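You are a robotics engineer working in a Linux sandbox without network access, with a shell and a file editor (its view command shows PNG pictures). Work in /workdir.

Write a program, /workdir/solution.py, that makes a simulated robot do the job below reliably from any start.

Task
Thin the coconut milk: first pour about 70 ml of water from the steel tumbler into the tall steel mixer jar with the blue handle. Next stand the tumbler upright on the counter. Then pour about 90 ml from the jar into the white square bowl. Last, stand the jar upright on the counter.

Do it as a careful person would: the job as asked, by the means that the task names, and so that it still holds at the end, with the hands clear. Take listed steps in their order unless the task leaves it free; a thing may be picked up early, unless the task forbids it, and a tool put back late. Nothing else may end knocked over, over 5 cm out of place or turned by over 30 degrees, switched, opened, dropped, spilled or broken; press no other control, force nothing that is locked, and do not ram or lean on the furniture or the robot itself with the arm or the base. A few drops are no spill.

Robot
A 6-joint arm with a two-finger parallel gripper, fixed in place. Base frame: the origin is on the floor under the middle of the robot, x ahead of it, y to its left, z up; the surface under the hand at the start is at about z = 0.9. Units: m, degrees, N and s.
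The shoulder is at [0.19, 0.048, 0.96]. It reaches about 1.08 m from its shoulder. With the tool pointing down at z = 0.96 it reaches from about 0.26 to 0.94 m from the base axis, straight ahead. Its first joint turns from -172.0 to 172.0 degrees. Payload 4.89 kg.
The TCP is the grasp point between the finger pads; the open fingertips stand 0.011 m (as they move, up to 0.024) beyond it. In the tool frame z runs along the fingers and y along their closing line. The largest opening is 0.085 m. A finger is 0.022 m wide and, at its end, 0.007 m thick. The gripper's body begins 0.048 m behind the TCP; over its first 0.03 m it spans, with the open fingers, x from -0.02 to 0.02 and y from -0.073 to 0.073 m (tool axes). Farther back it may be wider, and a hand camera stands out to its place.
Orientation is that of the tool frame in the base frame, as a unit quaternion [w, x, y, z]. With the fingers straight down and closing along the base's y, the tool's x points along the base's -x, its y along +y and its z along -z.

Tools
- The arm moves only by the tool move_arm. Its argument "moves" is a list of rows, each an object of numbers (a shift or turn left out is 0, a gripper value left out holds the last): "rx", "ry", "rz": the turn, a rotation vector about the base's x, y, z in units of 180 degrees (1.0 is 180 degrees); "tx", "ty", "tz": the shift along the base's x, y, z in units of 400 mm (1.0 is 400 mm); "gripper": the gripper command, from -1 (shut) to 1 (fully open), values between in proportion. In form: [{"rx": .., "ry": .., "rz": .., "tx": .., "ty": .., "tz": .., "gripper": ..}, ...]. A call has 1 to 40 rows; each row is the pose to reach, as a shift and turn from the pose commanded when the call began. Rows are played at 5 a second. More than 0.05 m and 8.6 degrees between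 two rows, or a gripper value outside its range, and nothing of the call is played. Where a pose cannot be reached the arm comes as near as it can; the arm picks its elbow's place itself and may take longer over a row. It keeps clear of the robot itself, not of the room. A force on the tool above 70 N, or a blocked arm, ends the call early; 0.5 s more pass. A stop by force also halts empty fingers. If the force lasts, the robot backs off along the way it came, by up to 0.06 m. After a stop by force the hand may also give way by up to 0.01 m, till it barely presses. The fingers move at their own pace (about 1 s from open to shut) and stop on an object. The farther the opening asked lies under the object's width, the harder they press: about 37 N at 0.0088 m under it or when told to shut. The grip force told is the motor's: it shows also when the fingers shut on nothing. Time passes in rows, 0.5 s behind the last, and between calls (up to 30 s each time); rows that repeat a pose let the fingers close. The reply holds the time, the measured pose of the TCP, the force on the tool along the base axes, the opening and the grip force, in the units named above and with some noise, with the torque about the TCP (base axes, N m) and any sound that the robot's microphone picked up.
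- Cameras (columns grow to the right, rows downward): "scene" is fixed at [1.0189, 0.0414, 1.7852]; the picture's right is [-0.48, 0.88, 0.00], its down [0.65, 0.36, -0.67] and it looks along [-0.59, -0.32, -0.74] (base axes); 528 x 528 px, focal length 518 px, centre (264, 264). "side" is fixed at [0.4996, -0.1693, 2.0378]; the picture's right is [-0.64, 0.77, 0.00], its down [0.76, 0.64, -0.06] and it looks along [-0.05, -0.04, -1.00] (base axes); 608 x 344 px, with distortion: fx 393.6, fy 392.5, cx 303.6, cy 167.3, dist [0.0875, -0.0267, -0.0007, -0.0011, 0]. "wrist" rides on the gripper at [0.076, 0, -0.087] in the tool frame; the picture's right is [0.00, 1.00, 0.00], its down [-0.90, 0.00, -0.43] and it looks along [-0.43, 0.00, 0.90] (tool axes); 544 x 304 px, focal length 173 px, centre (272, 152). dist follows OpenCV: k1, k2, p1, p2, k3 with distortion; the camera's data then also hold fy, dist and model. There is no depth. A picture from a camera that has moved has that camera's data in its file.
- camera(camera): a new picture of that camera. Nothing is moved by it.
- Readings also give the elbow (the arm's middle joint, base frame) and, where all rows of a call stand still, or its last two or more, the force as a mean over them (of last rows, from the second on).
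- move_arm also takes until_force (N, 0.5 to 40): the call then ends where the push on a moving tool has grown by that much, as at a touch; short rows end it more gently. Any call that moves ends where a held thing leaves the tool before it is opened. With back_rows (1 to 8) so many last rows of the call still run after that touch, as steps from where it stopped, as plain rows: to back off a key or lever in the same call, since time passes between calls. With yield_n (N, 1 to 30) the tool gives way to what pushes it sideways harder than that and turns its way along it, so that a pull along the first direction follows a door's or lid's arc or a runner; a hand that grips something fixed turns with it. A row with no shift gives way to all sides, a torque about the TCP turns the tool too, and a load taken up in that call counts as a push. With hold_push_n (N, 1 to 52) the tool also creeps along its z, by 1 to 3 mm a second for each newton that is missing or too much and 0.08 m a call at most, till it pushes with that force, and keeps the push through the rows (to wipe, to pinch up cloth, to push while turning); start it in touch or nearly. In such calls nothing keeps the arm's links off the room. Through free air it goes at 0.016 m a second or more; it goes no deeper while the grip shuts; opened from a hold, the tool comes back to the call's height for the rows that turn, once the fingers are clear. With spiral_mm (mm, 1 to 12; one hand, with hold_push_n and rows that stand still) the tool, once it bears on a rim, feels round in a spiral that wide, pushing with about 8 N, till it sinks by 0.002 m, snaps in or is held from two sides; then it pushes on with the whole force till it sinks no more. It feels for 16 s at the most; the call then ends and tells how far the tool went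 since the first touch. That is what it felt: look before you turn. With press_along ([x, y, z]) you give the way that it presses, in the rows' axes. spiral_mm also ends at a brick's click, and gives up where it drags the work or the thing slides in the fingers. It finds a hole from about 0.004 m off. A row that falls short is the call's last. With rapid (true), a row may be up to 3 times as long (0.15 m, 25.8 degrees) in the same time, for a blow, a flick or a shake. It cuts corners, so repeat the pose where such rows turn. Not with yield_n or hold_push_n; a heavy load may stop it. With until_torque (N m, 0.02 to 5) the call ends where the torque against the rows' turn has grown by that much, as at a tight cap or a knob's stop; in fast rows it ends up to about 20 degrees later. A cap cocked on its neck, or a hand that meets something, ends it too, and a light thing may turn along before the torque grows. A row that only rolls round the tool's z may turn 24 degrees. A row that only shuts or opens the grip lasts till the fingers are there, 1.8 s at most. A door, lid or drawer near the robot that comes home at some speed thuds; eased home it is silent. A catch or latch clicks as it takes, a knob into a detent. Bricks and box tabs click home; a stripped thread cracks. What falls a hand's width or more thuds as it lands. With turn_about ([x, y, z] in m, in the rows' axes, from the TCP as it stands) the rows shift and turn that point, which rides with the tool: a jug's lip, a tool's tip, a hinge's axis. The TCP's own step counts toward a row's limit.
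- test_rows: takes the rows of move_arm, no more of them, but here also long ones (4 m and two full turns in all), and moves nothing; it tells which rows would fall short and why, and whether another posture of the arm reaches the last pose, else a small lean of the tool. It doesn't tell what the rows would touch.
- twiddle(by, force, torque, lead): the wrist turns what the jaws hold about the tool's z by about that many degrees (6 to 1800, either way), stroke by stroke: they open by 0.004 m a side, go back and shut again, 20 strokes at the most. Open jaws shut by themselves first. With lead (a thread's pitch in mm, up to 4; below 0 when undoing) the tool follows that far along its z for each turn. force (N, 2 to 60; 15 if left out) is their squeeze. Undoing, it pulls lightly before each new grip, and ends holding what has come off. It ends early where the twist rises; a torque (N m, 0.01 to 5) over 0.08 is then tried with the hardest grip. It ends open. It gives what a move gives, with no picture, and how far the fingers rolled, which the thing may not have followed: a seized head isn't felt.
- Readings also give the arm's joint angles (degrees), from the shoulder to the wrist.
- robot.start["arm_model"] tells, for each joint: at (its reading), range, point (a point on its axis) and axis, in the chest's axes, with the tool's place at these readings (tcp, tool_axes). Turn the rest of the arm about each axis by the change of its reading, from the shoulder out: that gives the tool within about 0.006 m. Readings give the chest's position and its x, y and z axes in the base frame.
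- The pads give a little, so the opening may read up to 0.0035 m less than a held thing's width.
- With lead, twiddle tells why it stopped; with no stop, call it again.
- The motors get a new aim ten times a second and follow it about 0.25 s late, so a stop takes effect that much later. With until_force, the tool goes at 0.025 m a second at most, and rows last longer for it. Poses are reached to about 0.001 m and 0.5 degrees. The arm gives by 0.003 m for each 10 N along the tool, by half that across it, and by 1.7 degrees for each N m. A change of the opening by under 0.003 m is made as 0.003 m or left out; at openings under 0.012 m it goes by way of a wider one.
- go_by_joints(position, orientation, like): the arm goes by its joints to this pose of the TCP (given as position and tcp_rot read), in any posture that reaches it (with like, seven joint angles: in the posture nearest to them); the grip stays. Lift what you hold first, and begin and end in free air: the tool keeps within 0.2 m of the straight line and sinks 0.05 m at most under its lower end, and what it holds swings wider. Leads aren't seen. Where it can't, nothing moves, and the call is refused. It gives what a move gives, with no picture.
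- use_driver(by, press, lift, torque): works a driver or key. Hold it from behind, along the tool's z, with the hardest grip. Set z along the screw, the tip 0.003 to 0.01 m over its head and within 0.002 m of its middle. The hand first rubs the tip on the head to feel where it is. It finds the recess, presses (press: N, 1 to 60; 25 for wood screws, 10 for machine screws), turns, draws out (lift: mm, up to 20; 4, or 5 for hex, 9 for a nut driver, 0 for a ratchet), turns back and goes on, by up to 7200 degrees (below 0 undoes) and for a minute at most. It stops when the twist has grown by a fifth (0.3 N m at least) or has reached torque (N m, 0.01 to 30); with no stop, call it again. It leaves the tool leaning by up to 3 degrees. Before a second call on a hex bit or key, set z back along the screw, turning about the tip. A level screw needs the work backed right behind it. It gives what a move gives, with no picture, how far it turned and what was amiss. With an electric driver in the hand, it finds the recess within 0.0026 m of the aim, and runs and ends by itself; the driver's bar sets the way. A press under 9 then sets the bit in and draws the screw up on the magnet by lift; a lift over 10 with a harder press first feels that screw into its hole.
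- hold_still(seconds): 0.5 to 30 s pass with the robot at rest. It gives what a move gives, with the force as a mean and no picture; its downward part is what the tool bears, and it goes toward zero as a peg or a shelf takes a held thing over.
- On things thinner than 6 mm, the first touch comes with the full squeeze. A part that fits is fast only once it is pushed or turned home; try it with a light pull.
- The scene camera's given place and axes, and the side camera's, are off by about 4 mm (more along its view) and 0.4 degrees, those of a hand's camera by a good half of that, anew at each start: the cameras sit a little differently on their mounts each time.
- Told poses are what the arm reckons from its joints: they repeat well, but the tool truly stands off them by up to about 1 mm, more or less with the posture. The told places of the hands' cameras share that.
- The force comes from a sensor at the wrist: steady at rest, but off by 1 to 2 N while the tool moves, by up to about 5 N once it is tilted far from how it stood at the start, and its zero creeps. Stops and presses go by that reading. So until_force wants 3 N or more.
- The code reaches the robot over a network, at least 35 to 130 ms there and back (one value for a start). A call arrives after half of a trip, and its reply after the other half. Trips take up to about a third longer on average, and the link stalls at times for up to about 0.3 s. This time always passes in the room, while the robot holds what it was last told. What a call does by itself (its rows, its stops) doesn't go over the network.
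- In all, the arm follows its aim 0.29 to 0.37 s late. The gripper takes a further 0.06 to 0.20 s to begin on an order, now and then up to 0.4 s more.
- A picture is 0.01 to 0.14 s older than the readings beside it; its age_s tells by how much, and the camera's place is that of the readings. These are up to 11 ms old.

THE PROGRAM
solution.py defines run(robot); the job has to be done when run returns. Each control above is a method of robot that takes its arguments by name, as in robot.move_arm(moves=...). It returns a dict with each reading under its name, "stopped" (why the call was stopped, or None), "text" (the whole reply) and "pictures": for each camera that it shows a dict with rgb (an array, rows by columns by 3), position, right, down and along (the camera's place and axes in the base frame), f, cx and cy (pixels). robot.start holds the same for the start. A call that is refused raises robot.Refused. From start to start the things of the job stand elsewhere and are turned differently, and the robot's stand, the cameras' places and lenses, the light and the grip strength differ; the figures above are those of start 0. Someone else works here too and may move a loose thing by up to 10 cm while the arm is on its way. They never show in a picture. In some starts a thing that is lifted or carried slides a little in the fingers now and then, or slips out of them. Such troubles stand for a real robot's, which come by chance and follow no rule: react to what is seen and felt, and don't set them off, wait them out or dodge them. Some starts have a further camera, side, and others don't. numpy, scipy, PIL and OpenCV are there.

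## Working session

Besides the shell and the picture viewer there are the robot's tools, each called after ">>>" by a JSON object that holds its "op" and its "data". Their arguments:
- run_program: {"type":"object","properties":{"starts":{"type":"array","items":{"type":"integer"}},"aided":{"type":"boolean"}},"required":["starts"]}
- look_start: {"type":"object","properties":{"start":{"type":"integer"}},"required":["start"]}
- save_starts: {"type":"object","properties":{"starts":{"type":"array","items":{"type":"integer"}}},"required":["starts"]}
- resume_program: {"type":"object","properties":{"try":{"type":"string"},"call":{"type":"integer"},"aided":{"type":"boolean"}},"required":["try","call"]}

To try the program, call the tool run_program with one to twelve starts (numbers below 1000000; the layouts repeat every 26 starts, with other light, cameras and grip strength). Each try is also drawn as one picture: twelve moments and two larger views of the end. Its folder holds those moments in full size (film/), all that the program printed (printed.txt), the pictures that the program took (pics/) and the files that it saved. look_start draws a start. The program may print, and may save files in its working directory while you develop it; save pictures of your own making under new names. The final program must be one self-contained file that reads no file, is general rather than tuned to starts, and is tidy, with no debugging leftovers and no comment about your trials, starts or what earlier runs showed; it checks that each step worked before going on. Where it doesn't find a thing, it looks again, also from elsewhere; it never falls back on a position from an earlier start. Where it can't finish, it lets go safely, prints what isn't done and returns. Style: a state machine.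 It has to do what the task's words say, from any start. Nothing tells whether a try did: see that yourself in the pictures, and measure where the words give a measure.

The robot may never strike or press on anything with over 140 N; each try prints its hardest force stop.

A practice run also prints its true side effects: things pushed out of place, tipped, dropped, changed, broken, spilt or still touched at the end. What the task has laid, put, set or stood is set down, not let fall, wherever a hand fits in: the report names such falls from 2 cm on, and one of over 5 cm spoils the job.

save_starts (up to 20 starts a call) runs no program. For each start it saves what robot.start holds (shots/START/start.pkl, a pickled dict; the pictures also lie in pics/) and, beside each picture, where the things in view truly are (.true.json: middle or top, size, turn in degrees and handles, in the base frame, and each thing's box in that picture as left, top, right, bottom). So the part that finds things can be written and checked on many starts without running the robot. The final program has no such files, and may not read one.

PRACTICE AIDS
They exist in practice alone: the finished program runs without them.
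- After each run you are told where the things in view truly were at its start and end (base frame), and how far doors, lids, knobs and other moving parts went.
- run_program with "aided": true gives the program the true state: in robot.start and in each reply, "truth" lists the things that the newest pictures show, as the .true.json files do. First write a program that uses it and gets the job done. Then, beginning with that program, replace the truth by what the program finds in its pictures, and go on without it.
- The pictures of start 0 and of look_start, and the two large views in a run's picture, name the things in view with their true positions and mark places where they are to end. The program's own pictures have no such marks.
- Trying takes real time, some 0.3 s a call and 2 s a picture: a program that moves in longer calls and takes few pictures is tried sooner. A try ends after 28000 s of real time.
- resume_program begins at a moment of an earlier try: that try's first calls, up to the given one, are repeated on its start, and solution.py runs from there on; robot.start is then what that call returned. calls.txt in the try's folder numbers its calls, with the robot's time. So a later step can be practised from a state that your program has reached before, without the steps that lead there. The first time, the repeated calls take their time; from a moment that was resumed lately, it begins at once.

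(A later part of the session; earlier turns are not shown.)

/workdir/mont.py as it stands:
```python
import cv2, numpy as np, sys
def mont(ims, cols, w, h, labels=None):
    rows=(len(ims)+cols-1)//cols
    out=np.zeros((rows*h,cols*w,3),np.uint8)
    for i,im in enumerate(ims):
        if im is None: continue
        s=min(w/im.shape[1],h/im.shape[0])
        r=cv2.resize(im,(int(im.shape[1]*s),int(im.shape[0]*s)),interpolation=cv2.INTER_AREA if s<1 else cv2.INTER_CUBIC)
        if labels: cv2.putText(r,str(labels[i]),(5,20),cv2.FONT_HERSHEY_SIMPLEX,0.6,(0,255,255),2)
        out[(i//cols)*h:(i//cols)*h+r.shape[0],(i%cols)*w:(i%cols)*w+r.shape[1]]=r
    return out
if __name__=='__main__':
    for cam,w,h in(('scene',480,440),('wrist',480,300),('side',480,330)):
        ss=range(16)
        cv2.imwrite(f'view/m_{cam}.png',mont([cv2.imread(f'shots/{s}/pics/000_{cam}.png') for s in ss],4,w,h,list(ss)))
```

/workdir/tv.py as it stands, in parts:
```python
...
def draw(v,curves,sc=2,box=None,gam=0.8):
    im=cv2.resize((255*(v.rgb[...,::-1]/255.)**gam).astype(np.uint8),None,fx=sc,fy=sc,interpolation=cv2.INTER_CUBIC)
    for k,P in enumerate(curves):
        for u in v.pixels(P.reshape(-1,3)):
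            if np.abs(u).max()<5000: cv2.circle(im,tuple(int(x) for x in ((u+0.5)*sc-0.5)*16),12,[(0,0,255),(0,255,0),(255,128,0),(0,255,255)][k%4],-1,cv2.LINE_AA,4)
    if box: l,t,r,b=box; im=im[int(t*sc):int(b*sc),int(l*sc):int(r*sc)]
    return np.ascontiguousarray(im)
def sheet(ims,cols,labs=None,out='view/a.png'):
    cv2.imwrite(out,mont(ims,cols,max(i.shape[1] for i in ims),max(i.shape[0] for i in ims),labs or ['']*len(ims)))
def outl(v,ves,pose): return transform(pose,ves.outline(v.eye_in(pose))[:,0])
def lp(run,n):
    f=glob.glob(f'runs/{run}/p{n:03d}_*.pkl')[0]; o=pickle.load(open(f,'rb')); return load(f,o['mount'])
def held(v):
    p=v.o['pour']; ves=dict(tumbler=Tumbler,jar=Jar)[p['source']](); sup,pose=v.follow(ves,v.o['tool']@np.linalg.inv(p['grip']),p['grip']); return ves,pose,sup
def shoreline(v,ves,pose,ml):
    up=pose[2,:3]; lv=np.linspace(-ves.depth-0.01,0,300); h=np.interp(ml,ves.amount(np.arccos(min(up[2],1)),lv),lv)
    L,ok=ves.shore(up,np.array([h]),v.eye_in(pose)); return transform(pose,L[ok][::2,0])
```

>>> {"op": "run_program", "data": {"starts": [27,29,30,33,31,40,38,41], "aided": true}}

```text
start 27: the program ran to its end; ended at 242 s after 130 calls; force stops 0; side effects: none; picture: runs/029_start27/film.png
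truly, at the start (base frame, m): steel tumbler middle [0.57, -0.71, 0.953], turned 50.0 degrees; mixer jar middle [0.52, -0.414, 1.008], turned -107.0 degrees; black granite counter top [0.85, -0.35, 0.9], turned -90.0 degrees; square bowl middle [0.791, -0.133, 0.932], turned -79.0 degrees
truly, at the end (base frame, m): steel tumbler middle [0.571, -0.709, 0.953], turned 34.0 degrees; mixer jar middle [0.52, -0.414, 1.008], turned -107.0 degrees; black granite counter top [0.85, -0.35, 0.9], turned -90.0 degrees; square bowl middle [0.791, -0.133, 0.932], turned -79.0 degrees
truly, parts that move: mixer speed dial turns from 0 (shut) to 105 (open) degrees: -0 at the start, -0 to -0 on the way, -0 at the end; socket switch turns from -8 (shut) to 8 (open) degrees: 8 at the start, 8 to 8 on the way, 8 at the end
start 27 fault ('carry', 'tumbler', 'jar', (-0.03, 0.06))
Setback in 'carry': the jar is not seen where it was.
measure tumbler full 194.0 model 194.0 poured 0.0
measure tumbler full 194.0 model 121.0 poured 67.5
Poured about 68 ml from the tumbler into the jar; the tumbler stands upright.
measure jar full 515.0 model 515.0 poured 0.0
measure jar full 515.0 model 425.0 poured 89.0
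check_bowl jar full 515.4 model 425.0 poured 89.4
Poured about 89 ml from the jar into the bowl; the jar stands upright.

start 29: the program ran to its end; ended at 239 s after 128 calls; force stops 0; side effects: none; picture: runs/029_start29/film.png
truly, at the start (base frame, m): steel tumbler middle [0.56, -0.69, 0.953], turned 32.0 degrees; mixer jar middle [0.533, -0.35, 1.008], turned 105.0 degrees; black granite counter top [0.85, -0.35, 0.9], turned -90.0 degrees; square bowl middle [0.791, -0.133, 0.932], turned -79.0 degrees
truly, at the end (base frame, m): steel tumbler middle [0.56, -0.691, 0.953], turned 34.0 degrees; mixer jar middle [0.531, -0.351, 1.008], turned 111.0 degrees; black granite counter top [0.85, -0.35, 0.9], turned -90.0 degrees; square bowl middle [0.791, -0.133, 0.932], turned -79.0 degrees
truly, parts that move: mixer speed dial turns from 0 (shut) to 105 (open) degrees: -0 at the start, -0 to -0 on the way, -0 at the end
start 29 fault ('reach', 'tumbler', 'tumbler', (0.05, 0.05))
Setback in 'reach': the tumbler is no longer where it was.
measure tumbler full 181.0 model 181.0 poured 0.0
measure tumbler full 181.0 model 108.0 poured 68.0
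Poured about 68 ml from the tumbler into the jar; the tumbler stands upright.
measure jar full 498.0 model 498.0 poured 0.0
measure jar full 498.0 model 408.0 poured 48.0
measure jar full 498.0 model 366.0 poured 75.0
check_bowl jar full 506.2 model 366.0 poured 83.2
Poured about 83 ml from the jar into the bowl; the jar stands upright.

start 30: the program ran to its end; ended at 196 s after 107 calls; force stops 0; side effects: none; picture: runs/029_start30/film.png
truly, at the start (base frame, m): steel tumbler middle [0.547, -0.622, 0.953], turned -70.0 degrees; mixer jar middle [0.46, -0.113, 1.008], turned -142.0 degrees; black granite counter top [0.85, -0.3, 0.9], turned -90.0 degrees; square bowl middle [0.791, -0.083, 0.932], turned -79.0 degrees
truly, at the end (base frame, m): steel tumbler middle [0.546, -0.623, 0.953], turned -69.0 degrees; mixer jar middle [0.463, -0.111, 1.008], turned -140.0 degrees; black granite counter top [0.85, -0.3, 0.9], turned -90.0 degrees; square bowl middle [0.791, -0.083, 0.932], turned -79.0 degrees
truly, parts that move: socket switch turns from -8 (shut) to 8 (open) degrees: 8 at the start, 8 to 8 on the way, 8 at the end; mixer speed dial turns from 0 (shut) to 105 (open) degrees: -0 at the start, -0 to -0 on the way, -0 at the end; mixer reset button slides from 0 (shut) to 3 (open) mm: -0 at the start, -0 to -0 on the way, -0 at the end
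start 30 fault ('reach', 'jar', 'jar', (0.03, -0.06))
measure tumbler full 181.5 model 181.5 poured 0.0
measure tumbler full 181.5 model 108.5 poured 67.0
Poured about 67 ml from the tumbler into the jar; the tumbler stands upright.
Setback in 'reach': the jar is no longer where it was.
measure jar full 509.0 model 509.0 poured 0.0
measure jar full 509.0 model 419.0 poured 90.0
check_bowl jar full 511.2 model 419.0 poured 92.2
Poured about 92 ml from the jar into the bowl; the jar stands upright.

start 33: the program ran to its end; ended at 186 s after 101 calls; force stops 0; side effects: none; picture: runs/029_start33/film.png
truly, at the start (base frame, m): steel tumbler middle [0.584, -0.513, 0.953], turned -73.0 degrees; mixer jar middle [0.45, -0.342, 1.008], turned 0.0 degrees; black granite counter top [0.8, -0.35, 0.9], turned -90.0 degrees; square bowl middle [0.741, -0.133, 0.932], turned -79.0 degrees
truly, at the end (base frame, m): steel tumbler middle [0.584, -0.514, 0.953], turned -77.0 degrees; mixer jar middle [0.451, -0.345, 1.008], turned -4.0 degrees; black granite counter top [0.8, -0.35, 0.9], turned -90.0 degrees; square bowl middle [0.741, -0.133, 0.932], turned -79.0 degrees
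truly, parts that move: mixer speed dial turns from 0 (shut) to 105 (open) degrees: -0 at the start, -0 to -0 on the way, -0 at the end; mixer reset button slides from 0 (shut) to 3 (open) mm: -0 at the start, -0 to -0 on the way, -0 at the end; top left counter unit drawer slides from 0 (shut) to 475 (open) mm: 0 at the start, 0 to 0 on the way, 0 at the end
start 33 fault ('carry', 'jar', 'bowl', (-0.03, -0.04))
measure tumbler full 187.5 model 187.5 poured 0.0
measure tumbler full 187.5 model 114.5 poured 67.5
Poured about 68 ml from the tumbler into the jar; the tumbler stands upright.
measure jar full 512.0 model 512.0 poured 0.0
measure jar full 512.0 model 422.0 poured 83.5
check_bowl jar full 508.6 model 422.0 poured 80.1
Poured about 80 ml from the jar into the bowl; the jar stands upright.

start 31: the program ran to its end; ended at 192 s after 98 calls; force stops 0; side effects: none; picture: runs/029_start31/film.png
truly, at the start (base frame, m): steel tumbler middle [0.423, -0.706, 0.953], turned 38.0 degrees; mixer jar middle [0.426, -0.103, 1.008], turned -160.0 degrees; black granite counter top [0.8, -0.3, 0.9], turned -90.0 degrees; square bowl middle [0.741, -0.083, 0.932], turned -79.0 degrees
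truly, at the end (base frame, m): steel tumbler middle [0.422, -0.707, 0.953], turned 43.0 degrees; mixer jar middle [0.426, -0.102, 1.008], turned -161.0 degrees; black granite counter top [0.8, -0.3, 0.9], turned -90.0 degrees; square bowl middle [0.741, -0.083, 0.932], turned -79.0 degrees
truly, parts that move: top right counter unit drawer slides from 0 (shut) to 475 (open) mm: 0 at the start, 0 to 0 on the way, 0 at the end; socket switch turns from -8 (shut) to 8 (open) degrees: 8 at the start, 8 to 8 on the way, 8 at the end; second right counter unit drawer slides from 0 (shut) to 475 (open) mm: 0 at the start, 0 to 0 on the way, 0 at the end
start 31 fault None
measure tumbler full 161.5 model 161.5 poured 0.0
measure tumbler full 161.5 model 88.5 poured 71.5
Poured about 72 ml from the tumbler into the jar; the tumbler stands upright.
measure jar full 517.0 model 517.0 poured 0.0
measure jar full 517.0 model 427.0 poured 93.0
check_bowl jar full 517.8 model 427.0 poured 93.8
Poured about 94 ml from the jar into the bowl; the jar stands upright.

start 40: the program ran to its end; ended at 191 s after 96 calls; force stops 0; side effects: none; picture: runs/029_start40/film.png
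truly, at the start (base frame, m): steel tumbler middle [0.4, -0.626, 0.953], turned 24.0 degrees; mixer jar middle [0.449, -0.116, 1.008], turned 101.0 degrees; black granite counter top [0.8, -0.3, 0.9], turned -90.0 degrees; square bowl middle [0.741, -0.083, 0.932], turned -79.0 degrees
truly, at the end (base frame, m): steel tumbler middle [0.401, -0.625, 0.953], turned 19.0 degrees; mixer jar middle [0.447, -0.118, 1.008], turned 105.0 degrees; black granite counter top [0.8, -0.3, 0.9], turned -90.0 degrees; square bowl middle [0.741, -0.083, 0.932], turned -79.0 degrees
truly, parts that move: top right counter unit drawer slides from 0 (shut) to 475 (open) mm: 0 at the start, 0 to 0 on the way, 0 at the end
start 40 fault None
measure tumbler full 164.0 model 164.0 poured 0.0
measure tumbler full 164.0 model 91.0 poured 69.0
Poured about 69 ml from the tumbler into the jar; the tumbler stands upright.
measure jar full 515.5 model 515.5 poured 0.0
measure jar full 515.5 model 425.5 poured 89.0
check_bowl jar full 517.8 model 425.5 poured 91.2
Poured about 91 ml from the jar into the bowl; the jar stands upright.

start 38: the program ran to its end; ended at 241 s after 133 calls; force stops 0; side effects: none; picture: runs/029_start38/film.png
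truly, at the start (base frame, m): steel tumbler middle [0.348, -0.563, 0.953], turned 17.0 degrees; mixer jar middle [0.463, -0.264, 1.008], turned 99.0 degrees; black granite counter top [0.8, -0.35, 0.9], turned -90.0 degrees; square bowl middle [0.741, -0.133, 0.932], turned -79.0 degrees
truly, at the end (base frame, m): steel tumbler middle [0.346, -0.56, 0.953], turned 22.0 degrees; mixer jar middle [0.43, -0.236, 1.008], turned 121.0 degrees; black granite counter top [0.8, -0.35, 0.9], turned -90.0 degrees; square bowl middle [0.741, -0.133, 0.932], turned -79.0 degrees
truly, parts that move: top right counter unit drawer slides from 0 (shut) to 475 (open) mm: 0 at the start, 0 to 0 on the way, 0 at the end; right counter cupboard door turns from 0 (shut) to 108 (open) degrees: 0 at the start, 0 to 0 on the way, 0 at the end
start 38 fault None
Setback in 'lift': the tumbler has slid in the fingers.
measure tumbler full 204.0 model 204.0 poured 0.0
measure tumbler full 204.0 model 131.0 poured 69.0
Poured about 69 ml from the tumbler into the jar; the tumbler stands upright.
measure jar full 510.0 model 510.0 poured 0.0
measure jar full 510.0 model 420.0 poured 90.0
check_bowl jar full 507.4 model 420.0 poured 87.4
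Poured about 87 ml from the jar into the bowl; the jar stands upright.

start 41: the program ran to its end; ended at 206 s after 108 calls; force stops 0; side effects: none; picture: runs/029_start41/film.png
truly, at the start (base frame, m): steel tumbler middle [0.465, -0.65, 0.953], turned 37.0 degrees; mixer jar middle [0.438, -0.412, 1.008], turned 114.0 degrees; black granite counter top [0.85, -0.3, 0.9], turned -90.0 degrees; square bowl middle [0.791, -0.083, 0.932], turned -79.0 degrees
truly, at the end (base frame, m): steel tumbler middle [0.465, -0.65, 0.953], turned 27.0 degrees; mixer jar middle [0.437, -0.413, 1.008], turned 112.0 degrees; black granite counter top [0.85, -0.3, 0.9], turned -90.0 degrees; square bowl middle [0.791, -0.083, 0.932], turned -79.0 degrees
truly, parts that move: top right counter unit drawer slides from 0 (shut) to 475 (open) mm: 0 at the start, 0 to 0 on the way, 0 at the end; socket switch turns from -8 (shut) to 8 (open) degrees: 8 at the start, 8 to 8 on the way, 8 at the end; mixer speed dial turns from 0 (shut) to 105 (open) degrees: -0 at the start, -0 to -0 on the way, -0 at the end; mixer reset button slides from 0 (shut) to 3 (open) mm: -0 at the start, -0 to -0 on the way, -0 at the end
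start 41 fault None
measure tumbler full 191.5 model 191.5 poured 0.0
measure tumbler full 191.5 model 118.5 poured 66.5
Poured about 66 ml from the tumbler into the jar; the tumbler stands upright.
measure jar full 504.5 model 504.5 poured 0.0
measure jar full 504.5 model 414.5 poured 99.0
check_bowl jar full 511.2 model 414.5 poured 105.8
Poured about 106 ml from the jar into the bowl; the jar stands upright.
```

```bash
cd /workdir; grep -n "sight\|search\|TROUBLE\|REPLY\|plan" runs/029_start38/log.txt | cut -c1-170; echo; sed -n '/grasp/,$p' runs/029_start29/log.txt | awk '/review/{f=1} f' | cut -c1-190
```

```text
1:   0.0 survey         search tumbler [(1.89, [0.347, -0.561]), (1.89, [0.347, -0.561]), (1.88, [0.347, -0.561]), (0.48, [0.649, -0.153])]
2:   0.0 survey         search jar [(1.71, [0.461, -0.289]), (1.71, [0.461, -0.289]), (1.71, [0.461, -0.289]), (0.19, [0.914, -0.269])]
3:   0.0 survey         search bowl [(1.57, [0.741, -0.128]), (1.57, [0.741, -0.128]), (1.57, [0.741, -0.128]), (0.93, [0.744, -0.127])]
5:   7.4 inspect        #1 sight jar moved 2.6 sup 0.80 [ 0.464  -0.2883  1.115 ] mount [-0.014  -1.5316  6.3995] [0. 0. 0.]
6:  11.1 inspect        #2 sight tumbler moved 3.3 sup 0.88 [ 0.345  -0.5633  1.005 ] mount [-0.1032 -0.9388  4.2976] [0. 0. 0.]
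8:  11.1 plan           done cpu 0.4 az -26 yaw -53
9:  25.1 reach          #3 sight tumbler moved 3.8 sup 0.75 [ 0.3488 -0.5635  1.005 ] mount [-0.8967  2.2164  4.57  ] [0. 0. 0.]
10:  27.6 reach          #4 sight tumbler moved 0.3 sup 0.71 [ 0.3485 -0.5636  1.005 ] mount [-0.7393  1.8292  4.0863] [0. 0. 0.]
11:  30.1 reach          #5 sight tumbler moved 0.4 sup 0.85 [ 0.3487 -0.5639  1.005 ] mount [-0.6436  1.5941  3.7927] [0. 0. 0.]
15:  36.7 lift           TROUBLE the tumbler has slid in the fingers
21:  49.5 check_standing #8 sight tumbler moved 2.0 sup 0.76 [ 0.3483 -0.5619  1.005 ] mount [-0.6837  1.7453  3.9123] [0. 0. 0.]
24:  53.7 inspect        #9 sight jar moved 3.7 sup 0.86 [ 0.4675 -0.2873  1.115 ] mount [-0.3884  1.7729  4.4886] [0. 0. 0.]
25:  57.4 inspect        #10 sight tumbler moved 0.5 sup 0.90 [ 0.348  -0.5616  1.005 ] mount [-0.3182  1.9244  4.0693] [0. 0. 0.]
27:  57.4 plan           done cpu 0.4 az -25 yaw -53
28:  62.5 reach          #11 sight tumbler moved 0.8 sup 0.73 [ 0.3479 -0.5624  1.005 ] mount [-0.2865  1.9267  3.9606] [0. 0. 0.]
29:  64.9 reach          #12 sight tumbler moved 0.1 sup 0.71 [ 0.3478 -0.5623  1.005 ] mount [-0.2864  1.8752  3.8833] [0. 0. 0.]
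30:  67.2 reach          #13 sight tumbler moved 0.3 sup 0.85 [ 0.3478 -0.5626  1.005 ] mount [-0.2864  1.8153  3.7929] [0. 0. 0.]
36:  78.8 carry          search jar [(0.78, [0.466, -0.285]), (0.78, [0.466, -0.285]), (0.5, [0.464, -0.285])]
66: 131.6 check_standing #28 sight tumbler moved 2.1 sup 0.75 [ 0.3464 -0.561   1.005 ] mount [-0.2864  1.8174  3.7956] [0. 0. 0.]
69: 138.6 inspect        #29 sight bowl moved 4.9 sup 0.46 [ 0.7412 -0.1331  0.958 ] mount [-0.2861  1.8488  3.7445] [0. 0. 0.]
71: 138.6 plan           done cpu 0.2 az 409 yaw 325
72: 144.9 reach          #30 sight jar moved 2.3 sup 0.57 [ 0.4664 -0.2853  1.115 ] mount [-0.2649  2.0281  3.8498] [0. 0. 0.]
73: 147.3 reach          #31 sight jar moved 0.7 sup 0.33 [ 0.4665 -0.286   1.115 ] mount [-0.2547  2.1249  3.7256] [0. 0. 0.]
79: 159.4 carry          search bowl [(1.16, [0.741, -0.128]), (1.16, [0.741, -0.128]), (0.93, [0.741, -0.128]), (0.54, [0.628, -0.139])]
124: 227.3 check_standing #52 sight jar moved 38.2 sup 0.76 [ 0.4434 -0.2556  1.115 ] mount [-0.2197  2.0235  3.8921] [0. 0. 0.]
125: 229.4 check_standing #53 sight jar moved 1.0 sup 0.84 [ 0.4438 -0.2565  1.115 ] mount [-0.2265  1.9194  4.1088] [0. 0. 0.]
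127: 234.2 check_bowl     #54 sight bowl moved 0.5 sup 0.89 [ 0.7411 -0.1326  0.958 ] mount [-0.2664  1.9566  4.0921] [0. 0. 0.]

 107.8 review         done cpu 0.0 
 114.4 inspect        #24 sight bowl moved 5.6 sup 0.56 [ 0.7909 -0.134   0.958 ] mount [-0.0347 -1.168   7.236 ] [0. 0. 0.]
 114.4 inspect        done cpu 0.5 
 114.4 plan           done cpu 0.1 az 420 yaw 330
 120.4 reach          #25 sight jar moved 2.7 sup 0.37 [ 0.5378 -0.3725  1.115 ] mount [-0.1471 -0.7166  7.2232] [0. 0. 0.]
 122.6 reach          #26 sight jar moved 1.4 sup 0.26 [ 0.5384 -0.3738  1.115 ] mount [-0.1111 -0.4048  6.8822] [0. 0. 0.]
 122.6 reach          done cpu 1.0 
 125.1 grasp          done cpu 0.0 
 128.6 lift           #27 follow sup 0.29 d [ 1.2  3.4 -6.4] [-0.88  2.06  0.  ] tilt 2.24 gap 0.0044 19.6 F [-0.3, 0.4, -12.8]
 128.6 lift           done cpu 1.0 
 134.9 carry          #28 follow sup 0.26 d [ 0.3 -0.5 -0.7] [-0.49  0.49  0.  ] tilt 0.69 gap 0.0047 19.8 F [0.6, -0.2, -12.0]
 134.9 carry          search bowl [(1.0, [0.793, -0.129]), (0.91, [0.792, -0.132]), (0.59, [0.793, -0.129]), (0.41, [0.806, -0.126])]
 134.9 carry          done cpu 1.8 
 139.4 measure        #31 follow sup 0.27 d [-0.4 -1.   0.6] [ 0.56 -0.18 -0.  ] tilt 0.32 gap 0.0047 20.1 F [-0.3, 0.4, -11.5]
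 139.4 measure        #32 follow sup 0.27 d [-0.1  0.3 -0.3] [0.6  0.48 0.  ] tilt 1.04 gap 0.0047 20.1 F [-0.3, 0.4, -11.5]
 139.4 measure        #33 follow sup 0.26 d [-0.2 -0.1  0. ] [ 0.12 -0.03 -0.  ] tilt 1.10 gap 0.0047 20.1 F [-0.3, 0.4, -11.5]
 139.4 measure        #31 shore jar 499.0 ml sup 0.50
 139.4 measure        #32 shore jar 513.5 ml sup 0.45
 139.4 measure        #33 shore jar 515.5 ml sup 0.43
 145.4 measure        #34 follow sup 0.26 d [ 0.2 -0.3  0.1] [-0.54 -0.53 -0.  ] tilt 0.35 gap 0.0047 20.0 F [-0.5, 0.1, -11.9]
 145.4 measure        #35 follow sup 0.25 d [-0.   0.2  0. ] [-0.05  0.04 -0.  ] tilt 0.35 gap 0.0047 20.0 F [-0.5, 0.1, -11.9]
 145.4 measure        #36 follow sup 0.25 d [ 0.1 -0.   0.2] [-0.2   0.11 -0.  ] tilt 0.40 gap 0.0047 20.0 F [-0.5, 0.1, -11.9]
 145.4 measure        #34 shore jar 497.5 ml sup 0.49
 145.4 measure        #35 shore jar 499.0 ml sup 0.50
 145.4 measure        #36 shore jar 498.0 ml sup 0.48
 145.4 measure        done cpu 6.3 full 498.0 model 498.0 poured 0.0
 154.7 aim            #37 follow sup 0.42 d [-0.6  2.2 -2.8] [-1.04 -2.31 -0.15] tilt 52.01 gap 0.0029 17.8 F [-3.6, 0.2, -13.1]
 154.7 aim            #37 misses free 0.07 sup 0.75 [-0.003  0.001  0.   ]
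 157.3 aim            SLOW call: 2 rows, 47 s
 157.3 aim            done cpu 0.6 
 157.3 tip            schedule content 498.0 missing 90.0 from 54.3 brim 61.3 [61.73 63.81 65.47 57.28]
 159.4 tip            SLOW call: 7 rows, 41 s
 159.4 tip            #38 follow sup 0.35 d [ 0.9  1.  -0.5] [-0.39 -0.76 -0.  ] tilt 60.97 gap 0.0031 18.1 F [-3.8, 0.3, -12.7]
 162.6 tip            SLOW call: 7 rows, 61 s
 162.6 tip            #39 follow sup 0.32 d [ 0.8  0.4 -0.6] [-0.61 -0.72 -0.  ] tilt 63.09 gap 0.0036 18.5 F [-4.3, -0.1, -12.4]
 165.7 tip            SLOW call: 7 rows, 102 s
 167.8 tip            SLOW call: 7 rows, 66 s
 167.8 tip            done cpu 2.2 full 498.0 model 408.0 poured 0.0
 171.4 measure        SLOW call: 13 rows, 39 s
 177.3 measure        #40 follow sup 0.26 d [-0.4  1.1 -3.8] [ 0.16  2.51 -0.  ] tilt 2.51 gap 0.0036 18.2 F [0.5, 0.2, -11.7]
 177.3 measure        #41 follow sup 0.27 d [-0.  -0.1 -0.1] [ 0.12 -0.11  0.  ] tilt 2.41 gap 0.0036 18.2 F [0.5, 0.2, -11.7]
 177.3 measure        #42 follow sup 0.25 d [0.1 0.1 0. ] [-0.13 -0.   -0.  ] tilt 2.40 gap 0.0036 18.2 F [0.5, 0.2, -11.7]
 177.3 measure        #40 shore jar 451.5 ml sup 0.50
 177.3 measure        #41 shore jar 450.0 ml sup 0.46
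 177.3 measure        #42 shore jar 448.5 ml sup 0.48
 177.3 measure        done cpu 3.4 full 498.0 model 408.0 poured 48.0
 187.2 aim            #43 follow sup 0.45 d [-0.3 -0.8  2.3] [-0.14 -2.47 -0.19] tilt 54.82 gap 0.0029 17.9 F [-3.5, 0.0, -12.5]
 187.2 aim            #43 misses free 0.07 sup 0.79 [-0.002 -0.004  0.   ]
 189.4 aim            done cpu 1.2 
 189.4 tip            schedule content 408.0 missing 42.0 from 57.3 brim 64.3 [64.53 65.74 66.71 58.75]
 191.5 tip            #44 follow sup 0.35 d [ 0.8 -0.  -0.9] [-0.75 -2.05  0.  ] tilt 62.48 gap 0.0044 19.1 F [-4.7, 1.0, -12.0]
 194.9 tip            #45 follow sup 0.36 d [ 0.6  0.6 -0.4] [-0.85 -2.38 -0.  ] tilt 63.36 gap 0.0044 18.9 F [-3.8, 0.3, -12.3]
 198.3 tip            SLOW call: 7 rows, 44 s
 200.4 tip            done cpu 2.5 full 498.0 model 366.0 poured 48.0
 210.4 measure        #46 follow sup 0.28 d [ 1.2 -0.3 -5.8] [0.09 2.32 0.  ] tilt 2.32 gap 0.0036 18.8 F [-0.1, -0.1, -10.8]
 210.4 measure        #47 follow sup 0.29 d [ 0.1  0.  -0.2] [ 0.04 -0.15 -0.28] tilt 2.17 gap 0.0036 18.8 F [-0.1, -0.1, -10.8]
 210.4 measure        #48 follow sup 0.27 d [-0.3  0.   0.4] [-0.07  0.3  -0.  ] tilt 2.47 gap 0.0036 18.8 F [-0.1, -0.1, -10.8]
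 210.4 measure        #46 shore jar 423.0 ml sup 0.44
 210.4 measure        #47 shore jar 423.0 ml sup 0.37
 210.4 measure        #48 shore jar 426.0 ml sup 0.45
 210.4 measure        done cpu 3.4 full 498.0 model 366.0 poured 75.0
 219.4 bring_back     done cpu 0.0 
 219.4 set_down       #49 follow sup 0.31 d [ 0.7 -0.1 -2.1] [-0.48  0.44  0.  ] tilt 0.66 gap 0.0039 19.9 F [0.7, 0.6, -11.0]
 224.9 set_down       done cpu 1.2 landed dz -3.4 F [0.0, 0.2, -7.0]
 228.3 release        done cpu 0.0 
 228.3 check_standing #50 sight jar moved 1.1 sup 0.42 [ 0.5381 -0.3727  1.115 ] mount [-0.1222 -0.4512  6.9363] [0. 0. 0.]
 228.3 check_standing done cpu 0.7 
 233.0 check_bowl     #51 sight bowl moved 0.5 sup 0.68 [ 0.7907 -0.1345  0.958 ] mount [-0.1278 -0.4474  6.9173] [0. 0. 0.]
 233.0 check_bowl     #51 shore bowl 86.0 ml sup 0.94
 233.0 check_bowl     done cpu 0.8 full 506.2 model 366.0 poured 83.2
 233.0 review         done cpu 0.0 
 239.1 retire         done cpu 0.0 
```

```bash
cd /workdir && awk '/review/{f=1} f' runs/029_start41/log.txt | cut -c1-190; echo;  awk '/review/{f=1} f' runs/029_start33/log.txt | grep "search\|misses\|FAULT\|shore" | cut -c1-190
```

```text
  91.4 review         done cpu 0.0 
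  97.6 inspect        #21 sight bowl moved 5.3 sup 0.49 [ 0.7911 -0.0822  0.958 ] mount [-0.3346 -0.5927 -0.3312] [0. 0. 0.]
  97.6 inspect        done cpu 0.7 
  97.6 plan           done cpu 0.3 az 424 yaw 249
 104.2 reach          #22 sight jar moved 1.6 sup 0.62 [ 0.4504 -0.4331  1.115 ] mount [-0.0944 -0.0745 -0.0764] [0. 0. 0.]
 106.6 reach          #23 sight jar moved 0.6 sup 0.51 [ 0.45   -0.4336  1.115 ] mount [-0.0623  0.0537 -0.3071] [0. 0. 0.]
 106.6 reach          done cpu 1.1 
 108.8 grasp          done cpu 0.0 
 112.2 lift           #24 follow sup 0.53 d [ 0.1 -1.2 -3.3] [ 0.82  1.36 -0.36] tilt 1.59 gap 0.0049 21.2 F [0.2, 0.3, -13.0]
 112.2 lift           done cpu 0.9 
 123.4 carry          #25 follow sup 0.49 d [ 0.5 -2.3 -5.9] [0.65 0.42 0.  ] tilt 0.77 gap 0.0046 20.2 F [-0.4, -0.4, -12.6]
 123.4 carry          search bowl [(0.7, [0.793, -0.083]), (0.69, [0.792, -0.083]), (0.4, [0.655, -0.038]), (0.27, [0.66, -0.102])]
 123.4 carry          done cpu 1.7 
 127.7 measure        #28 follow sup 0.47 d [0.4 0.2 0.5] [0.32 0.12 0.  ] tilt 1.11 gap 0.0046 20.6 F [-0.5, -0.3, -11.7]
 127.7 measure        #29 follow sup 0.47 d [ 0.  -0.1 -0. ] [ 0.04 -0.09 -0.  ] tilt 1.10 gap 0.0046 20.6 F [-0.5, -0.3, -11.7]
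 127.7 measure        #30 follow sup 0.47 d [-0.2 -0.1  0.4] [ 0.02 -0.28  0.  ] tilt 1.05 gap 0.0046 20.6 F [-0.5, -0.3, -11.7]
 127.7 measure        #28 shore jar 505.0 ml sup 0.63
 127.7 measure        #29 shore jar 504.5 ml sup 0.63
 127.7 measure        #30 shore jar 497.0 ml sup 0.65
 127.7 measure        done cpu 3.0 full 504.5 model 504.5 poured 0.0
 137.1 aim            #31 follow sup 0.60 d [ 0.1 -2.3  1.9] [ 2.42 -2.68 -0.  ] tilt 51.47 gap 0.0035 19.3 F [1.4, 1.8, -12.2]
 137.1 aim            #31 misses free 0.12 sup 0.86 [ 0.    -0.001  0.   ]
 139.2 aim            SLOW call: 2 rows, 34 s
 139.2 aim            done cpu 1.1 
 139.2 tip            schedule content 504.5 missing 90.0 from 54.1 brim 61.1 [61.53 63.59 65.24 57.06]
 142.2 tip            SLOW call: 7 rows, 63 s
 142.2 tip            #32 follow sup 0.55 d [-0.3  0.6 -0.8] [-0.11  0.47 -0.  ] tilt 62.00 gap 0.0035 19.4 F [1.7, 2.2, -10.5]
 145.0 tip            SLOW call: 7 rows, 84 s
 145.0 tip            #33 follow sup 0.52 d [-0.8  1.1 -0.7] [-0.25  0.02 -0.  ] tilt 63.61 gap 0.0035 20.0 F [1.6, 2.4, -10.4]
 148.1 tip            SLOW call: 7 rows, 105 s
 150.2 tip            SLOW call: 7 rows, 65 s
 150.2 tip            done cpu 1.8 full 504.5 model 414.5 poured 0.0
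 153.7 measure        SLOW call: 13 rows, 37 s
 160.4 measure        #34 follow sup 0.49 d [-0.7  2.7 -2.7] [0.23 2.2  0.  ] tilt 2.21 gap 0.0038 20.3 F [-0.3, 0.2, -10.7]
 160.4 measure        #35 follow sup 0.48 d [ 1.9 -0.2 -1.7] [ 0.1  -0.48  0.37] tilt 1.75 gap 0.0038 20.3 F [-0.3, 0.2, -10.7]
 160.4 measure        #36 follow sup 0.46 d [-1.5 -0.1  1. ] [-0.07  0.49  0.  ] tilt 2.22 gap 0.0038 20.3 F [-0.3, 0.2, -10.7]
 160.4 measure        #34 shore jar 403.0 ml sup 0.68
 160.4 measure        #35 shore jar 392.5 ml sup 0.56
 160.4 measure        #36 shore jar 405.5 ml sup 0.69
 166.4 measure        #37 follow sup 0.45 d [-0.2  0.1  0.2] [ 0.01  0.02 -0.  ] tilt 2.25 gap 0.0046 20.2 F [-0.2, 0.0, -10.4]
 166.4 measure        #38 follow sup 0.44 d [ 0.1 -0.  -0.1] [-0.01  0.03 -0.  ] tilt 2.27 gap 0.0046 20.2 F [-0.2, 0.0, -10.4]
 166.4 measure        #39 follow sup 0.46 d [-0.   0.1  0.4] [-0.46  0.16 -0.79] tilt 2.43 gap 0.0046 20.2 F [-0.2, 0.0, -10.4]
 166.4 measure        #37 shore jar 404.5 ml sup 0.65
 166.4 measure        #38 shore jar 404.5 ml sup 0.68
 166.4 measure        #39 shore jar 396.5 ml sup 0.61
 172.4 measure        #40 follow sup 0.48 d [-0.2  0.1 -0.4] [ 0.62 -0.05  0.  ] tilt 2.41 gap 0.0046 20.2 F [-0.3, 0.0, -10.4]
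 172.4 measure        #41 follow sup 0.50 d [ 0.8 -0.1 -0.6] [-0.14 -0.13 -0.81] tilt 2.26 gap 0.0046 20.2 F [-0.3, 0.0, -10.4]
 172.4 measure        #42 follow sup 0.48 d [ 0.2 -0.  -0.1] [-0.08 -0.01  0.  ] tilt 2.25 gap 0.0046 20.2 F [-0.3, 0.0, -10.4]
 172.4 measure        #40 shore jar 410.0 ml sup 0.68
 172.4 measure        #41 shore jar 405.5 ml sup 0.66
 172.4 measure        #42 shore jar 404.0 ml sup 0.69
 172.4 measure        done cpu 10.2 full 504.5 model 414.5 poured 99.0
 186.1 bring_back     done cpu 0.0 
 186.1 set_down       #43 follow sup 0.53 d [-0.5  0.4  0.2] [0.66 0.27 0.  ] tilt 0.72 gap 0.0046 20.2 F [0.2, 0.7, -10.8]
 190.5 set_down       done cpu 1.1 landed dz -0.8 F [-0.7, 0.9, -7.9]
 193.9 release        done cpu 0.0 
 193.9 check_standing #44 sight jar moved 1.0 sup 0.59 [ 0.449  -0.4337  1.115 ] mount [-0.0846 -0.0311 -0.1756] [0. 0. 0.]
 193.9 check_standing done cpu 0.7 
 198.6 check_bowl     #45 sight bowl moved 0.6 sup 0.58 [ 0.7909 -0.0828  0.958 ] mount [-0.0907 -0.0394 -0.181 ] [0. 0. 0.]
 198.6 check_bowl     #45 shore bowl 108.0 ml sup 0.85
 198.6 check_bowl     done cpu 0.7 full 511.2 model 414.5 poured 105.8
 198.6 review         done cpu 0.0 
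 205.8 retire         done cpu 0.0 

 111.5 lift           FAULT
 117.3 carry          search bowl [(0.54, [0.744, -0.133]), (0.5, [0.744, -0.132]), (0.13, [0.64, -0.142]), (0.11, [0.763, -0.135])]
 121.8 measure        #28 shore jar 512.0 ml sup 0.51
 121.8 measure        #29 shore jar 511.5 ml sup 0.50
 121.8 measure        #30 shore jar 512.0 ml sup 0.53
 132.9 aim            #31 misses free 0.12 sup 0.11 [-0.005 -0.005  0.   ]
 154.6 measure        #34 shore jar 428.5 ml sup 0.60
 154.6 measure        #35 shore jar 428.5 ml sup 0.60
 154.6 measure        #36 shore jar 428.0 ml sup 0.60
 179.8 check_bowl     #40 shore bowl 79.0 ml sup 0.68
```

```bash
cd /workdir && sed -n '72,130p' runs/029_start38/log.txt | grep -v SLOW | cut -c1-190; cat tv.py; cat c21.py; tail -25 runs/029_start38/calls.txt | cut -c1-200
```

```text
 144.9 reach          #30 sight jar moved 2.3 sup 0.57 [ 0.4664 -0.2853  1.115 ] mount [-0.2649  2.0281  3.8498] [0. 0. 0.]
 147.3 reach          #31 sight jar moved 0.7 sup 0.33 [ 0.4665 -0.286   1.115 ] mount [-0.2547  2.1249  3.7256] [0. 0. 0.]
 147.3 reach          done cpu 1.1 
 149.9 grasp          done cpu 0.0 
 153.4 lift           #32 follow sup 0.36 d [-0.4  6.3 -4. ] [-0.93  1.89 -0.36] tilt 2.11 gap 0.0035 33.0 F [0.4, -0.1, -12.6]
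 153.4 lift           done cpu 0.7 
 159.4 carry          #33 follow sup 0.31 d [ 1.1 -1.3 -0.2] [ 0.21  0.05 -0.  ] tilt 0.21 gap 0.0038 32.8 F [0.3, -0.2, -12.8]
 159.4 carry          search bowl [(1.16, [0.741, -0.128]), (1.16, [0.741, -0.128]), (0.93, [0.741, -0.128]), (0.54, [0.628, -0.139])]
 159.4 carry          done cpu 1.2 
 163.4 measure        #36 follow sup 0.32 d [ 0.5 -0.  -0.1] [-0.18 -0.1  -0.  ] tilt 0.06 gap 0.0038 32.9 F [0.3, 0.3, -12.6]
 163.4 measure        #37 follow sup 0.32 d [-0.3 -0.1  0.2] [0.04 0.09 0.  ] tilt 0.08 gap 0.0038 32.9 F [0.3, 0.3, -12.6]
 163.4 measure        #38 follow sup 0.32 d [ 0.1  0.  -0.1] [-0.01 -0.02 -0.  ] tilt 0.06 gap 0.0038 32.9 F [0.3, 0.3, -12.6]
 163.4 measure        #36 shore jar 508.5 ml sup 0.64
 163.4 measure        #37 shore jar 510.0 ml sup 0.63
 163.4 measure        #38 shore jar 510.0 ml sup 0.65
 163.4 measure        done cpu 2.2 full 510.0 model 510.0 poured 0.0
 172.6 aim            #39 follow sup 0.40 d [0.2 0.6 3.3] [-0.92 -1.82 -0.  ] tilt 52.12 gap 0.0035 32.4 F [-1.6, 0.4, -10.8]
 172.6 aim            #39 misses free 0.05 sup 0.86 [-0.002 -0.003  0.   ]
 175.4 aim            done cpu 1.1 
 175.4 tip            schedule content 510.0 missing 90.0 from 53.9 brim 60.9 [61.35 63.4  65.05 56.87]
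 177.7 tip            #40 follow sup 0.38 d [-0.7  0.   0.6] [-0.11  0.21  0.  ] tilt 61.56 gap 0.0035 33.0 F [-1.0, 0.1, -10.1]
 181.7 tip            #41 follow sup 0.38 d [-1.   0.1  0.4] [-0.14 -0.26  0.  ] tilt 63.14 gap 0.0035 32.0 F [-1.5, 0.3, -10.0]
 187.2 tip            done cpu 2.1 full 510.0 model 420.0 poured 0.0
 196.7 measure        #42 follow sup 0.35 d [-1.4  1.9 -5. ] [-2.    0.81  0.  ] tilt 2.16 gap 0.0032 31.8 F [0.5, 0.2, -11.2]
 196.7 measure        #43 follow sup 0.35 d [-0.3 -0.3  0. ] [ 0.32 -0.2   0.37] tilt 1.79 gap 0.0032 31.8 F [0.5, 0.2, -11.2]
 196.7 measure        #44 follow sup 0.34 d [0.2 0.5 0.2] [0.13 0.22 0.  ] tilt 1.77 gap 0.0032 31.8 F [0.5, 0.2, -11.2]
 196.7 measure        #42 shore jar 412.5 ml sup 0.59
 196.7 measure        #43 shore jar 415.5 ml sup 0.63
 196.7 measure        #44 shore jar 419.5 ml sup 0.66
 203.0 measure        #45 follow sup 0.43 d [ 3.5  0.4 -6.9] [ -6.64 -12.71  -0.63] tilt 14.41 gap 0.0032 32.4 F [0.5, 0.2, -11.2]
 203.0 measure        #46 follow sup 0.38 d [ 2.4  2.  -0.7] [-2.85  2.85  1.18] tilt 14.27 gap 0.0032 32.4 F [0.5, 0.2, -11.2]
 203.0 measure        #47 follow sup 0.42 d [-1.3 -1.5 -8.4] [ 1.55 -1.25 -0.7 ] tilt 13.98 gap 0.0032 32.4 F [0.5, 0.2, -11.2]
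 203.0 measure        #45 shore jar 369.0 ml sup 0.06
 203.0 measure        #46 shore jar 418.0 ml sup 0.10
 203.0 measure        #47 shore jar 348.5 ml sup 0.13
 209.2 measure        #48 follow sup 0.40 d [-2.3 -4.1  0.5] [-2.35  2.04  0.42] tilt 14.42 gap 0.0032 31.7 F [0.5, -0.1, -11.0]
 209.2 measure        #49 follow sup 0.42 d [ 2.7  2.5 -1. ] [ 2.88 -2.28 -0.67] tilt 13.81 gap 0.0032 31.7 F [0.5, -0.1, -11.0]
 209.2 measure        #50 follow sup 0.38 d [-2.5 -2.1  0.7] [-2.53  1.81  0.9 ] tilt 14.42 gap 0.0032 31.7 F [0.5, -0.1, -11.0]
 209.2 measure        #48 shore jar 348.0 ml sup 0.14
 209.2 measure        #49 shore jar 478.5 ml sup 0.10
 209.2 measure        #50 shore jar 348.0 ml sup 0.16
 209.2 measure        done cpu 9.7 full 510.0 model 420.0 poured 90.0
 218.5 bring_back     done cpu 0.0 
 218.5 set_down       #51 follow sup 0.47 d [ 0.5 -0.3 -3.7] [ 4.01 -2.67 -1.93] tilt 4.81 gap 0.0032 31.9 F [0.3, 0.0, -11.5]
 223.7 set_down       done cpu 0.9 landed dz -14.7 F [0.3, 0.4, -9.4]
 227.3 release        done cpu 0.0 
 227.3 check_standing #52 sight jar moved 38.2 sup 0.76 [ 0.4434 -0.2556  1.115 ] mount [-0.2197  2.0235  3.8921] [0. 0. 0.]
 229.4 check_standing #53 sight jar moved 1.0 sup 0.84 [ 0.4438 -0.2565  1.115 ] mount [-0.2265  1.9194  4.1088] [0. 0. 0.]
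 229.4 check_standing done cpu 1.1 
 234.2 check_bowl     #54 sight bowl moved 0.5 sup 0.89 [ 0.7411 -0.1326  0.958 ] mount [-0.2664  1.9566  4.0921] [0. 0. 0.]
 234.2 check_bowl     #54 shore bowl 86.5 ml sup 1.15
 234.2 check_bowl     done cpu 0.8 full 507.4 model 420.0 poured 87.4
 234.2 review         done cpu 0.0 
import sys,pickle,glob,time
from main import *
from mont import mont
np.set_printoptions(precision=4,suppress=True,linewidth=200)
def load(f,mount=np.eye(4)):
    f=sorted(glob.glob(f))[0]; o=pickle.load(open(f,'rb')); k,p=list(o['pictures'].items())[0]
    v=View(p,mount if k=='wrist' else np.eye(4)); v.o=o; v.name=f.split('/')[-1][:-4]; v.T={t['name']:t for t in o.get('truth',[])}; return v
def tpose(T,v):
    t=T[dict(tumbler='steel tumbler',jar='mixer jar',bowl='square bowl')[v.name]]
    return v.standing((np.array(t['centre'])-(0.027*heading(t['yaw']*DEG) if v.name=='jar' else 0))[:2],t['yaw']*DEG)
def draw(v,curves,sc=2,box=None,gam=0.8):
    im=cv2.resize((255*(v.rgb[...,::-1]/255.)**gam).astype(np.uint8),None,fx=sc,fy=sc,interpolation=cv2.INTER_CUBIC)
    for k,P in enumerate(curves):
        for u in v.pixels(P.reshape(-1,3)):
            if np.abs(u).max()<5000: cv2.circle(im,tuple(int(x) for x in ((u+0.5)*sc-0.5)*16),12,[(0,0,255),(0,255,0),(255,128,0),(0,255,255)][k%4],-1,cv2.LINE_AA,4)
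    if box: l,t,r,b=box; im=im[int(t*sc):int(b*sc),int(l*sc):int(r*sc)]
    return np.ascontiguousarray(im)
def sheet(ims,cols,labs=None,out='view/a.png'):
    cv2.imwrite(out,mont(ims,cols,max(i.shape[1] for i in ims),max(i.shape[0] for i in ims),labs or ['']*len(ims)))
def outl(v,ves,pose): return transform(pose,ves.outline(v.eye_in(pose))[:,0])
def lp(run,n):
    f=glob.glob(f'runs/{run}/p{n:03d}_*.pkl')[0]; o=pickle.load(open(f,'rb')); return load(f,o['mount'])
def held(v):
    p=v.o['pour']; ves=dict(tumbler=Tumbler,jar=Jar)[p['source']](); sup,pose=v.follow(ves,v.o['tool']@np.linalg.inv(p['grip']),p['grip']); return ves,pose,sup
def shoreline(v,ves,pose,ml):
    up=pose[2,:3]; lv=np.linspace(-ves.depth-0.01,0,300); h=np.interp(ml,ves.amount(np.arccos(min(up[2],1)),lv),lv)
    L,ok=ves.shore(up,np.array([h]),v.eye_in(pose)); return transform(pose,L[ok][::2,0])
from tv import *
ims=[];labs=[]
for a in sys.argv[2:]:
    run,ns=a.split(':')
    for n in map(int,ns.split(',')):
        v=lp(run,n); ves,pose,sup=held(v); ims.append(draw(v,[outl(v,ves,pose)],1.75)); labs.append(v.name)
sheet(ims,int(sys.argv[1]),labs)
109 198.0 s camera
110 199.2 s camera
111 203.0 s hold_still
112 203.1 s camera
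113 204.3 s camera
114 205.5 s camera
115 209.2 s hold_still
116 209.3 s camera
117 210.3 s camera
118 211.4 s camera
119 218.5 s move_arm
120 218.6 s camera
121 220.8 s move_arm
122 223.7 s move_arm
123 225.5 s move_arm
124 227.3 s move_arm
125 227.4 s camera
126 228.0 s test_rows
127 229.4 s move_arm
128 229.5 s camera
129 230.2 s test_rows
130 234.2 s move_arm
131 234.2 s camera
132 235.1 s test_rows
133 240.8 s move_arm
```

```bash
cd /workdir && python3 c21.py 2 029_start38:44,45,50,51
```

```text
(no output)
```

View /workdir/view/a.png

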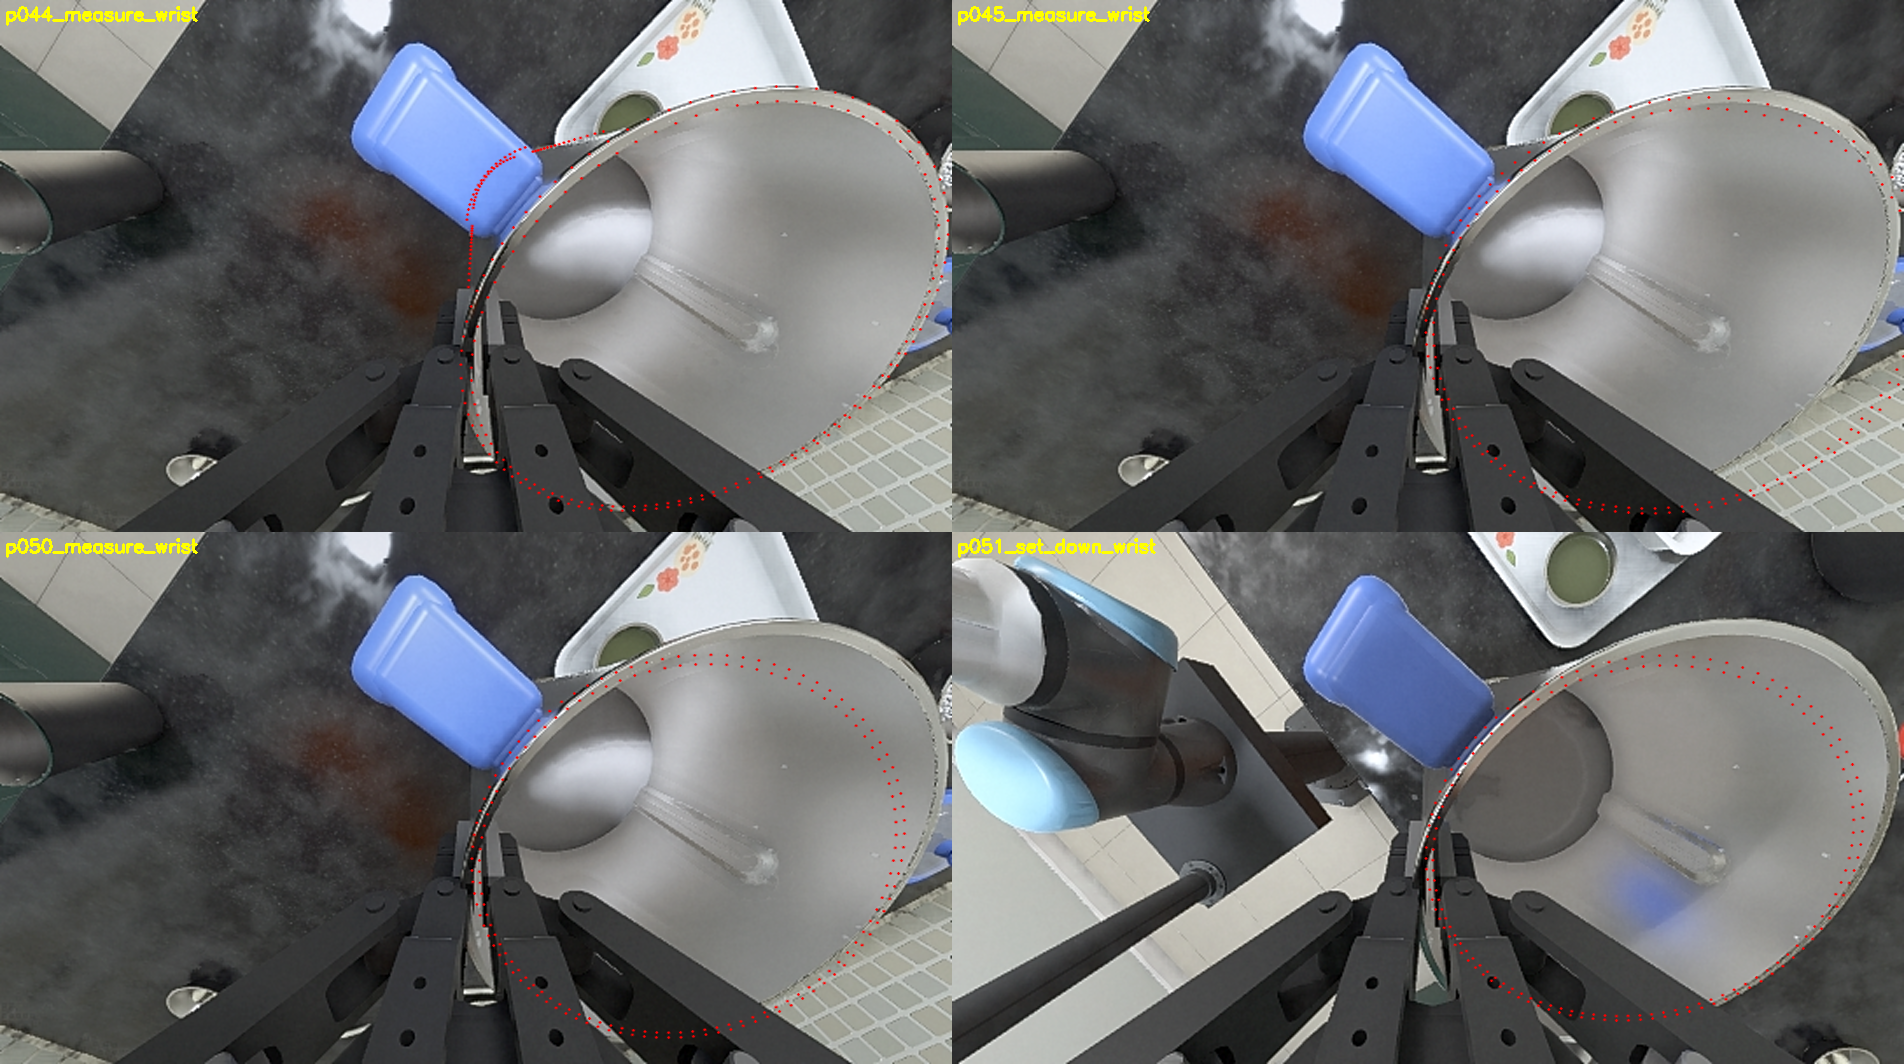

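```bash
cd /workdir && cat > c22.py <<'E'
from tv import *
ims=[];labs=[]
for a in sys.argv[2:]:
    run,ns=a.split(':')
    for n in map(int,ns.split(',')):
        v=lp(run,n); ves,pose,sup=held(v); p=v.o['pour']; ims.append(draw(v,[outl(v,ves,pose)[::2],shoreline(v,ves,pose,p['full'] or 510)[::3]],1.75)); labs.append(run+v.name)
sheet(ims,int(sys.argv[1]),labs)
E
python3 c22.py 2 029_start41:31,32 029_start29:37,38 029_start38:39,40
```

```text
(no output)
```

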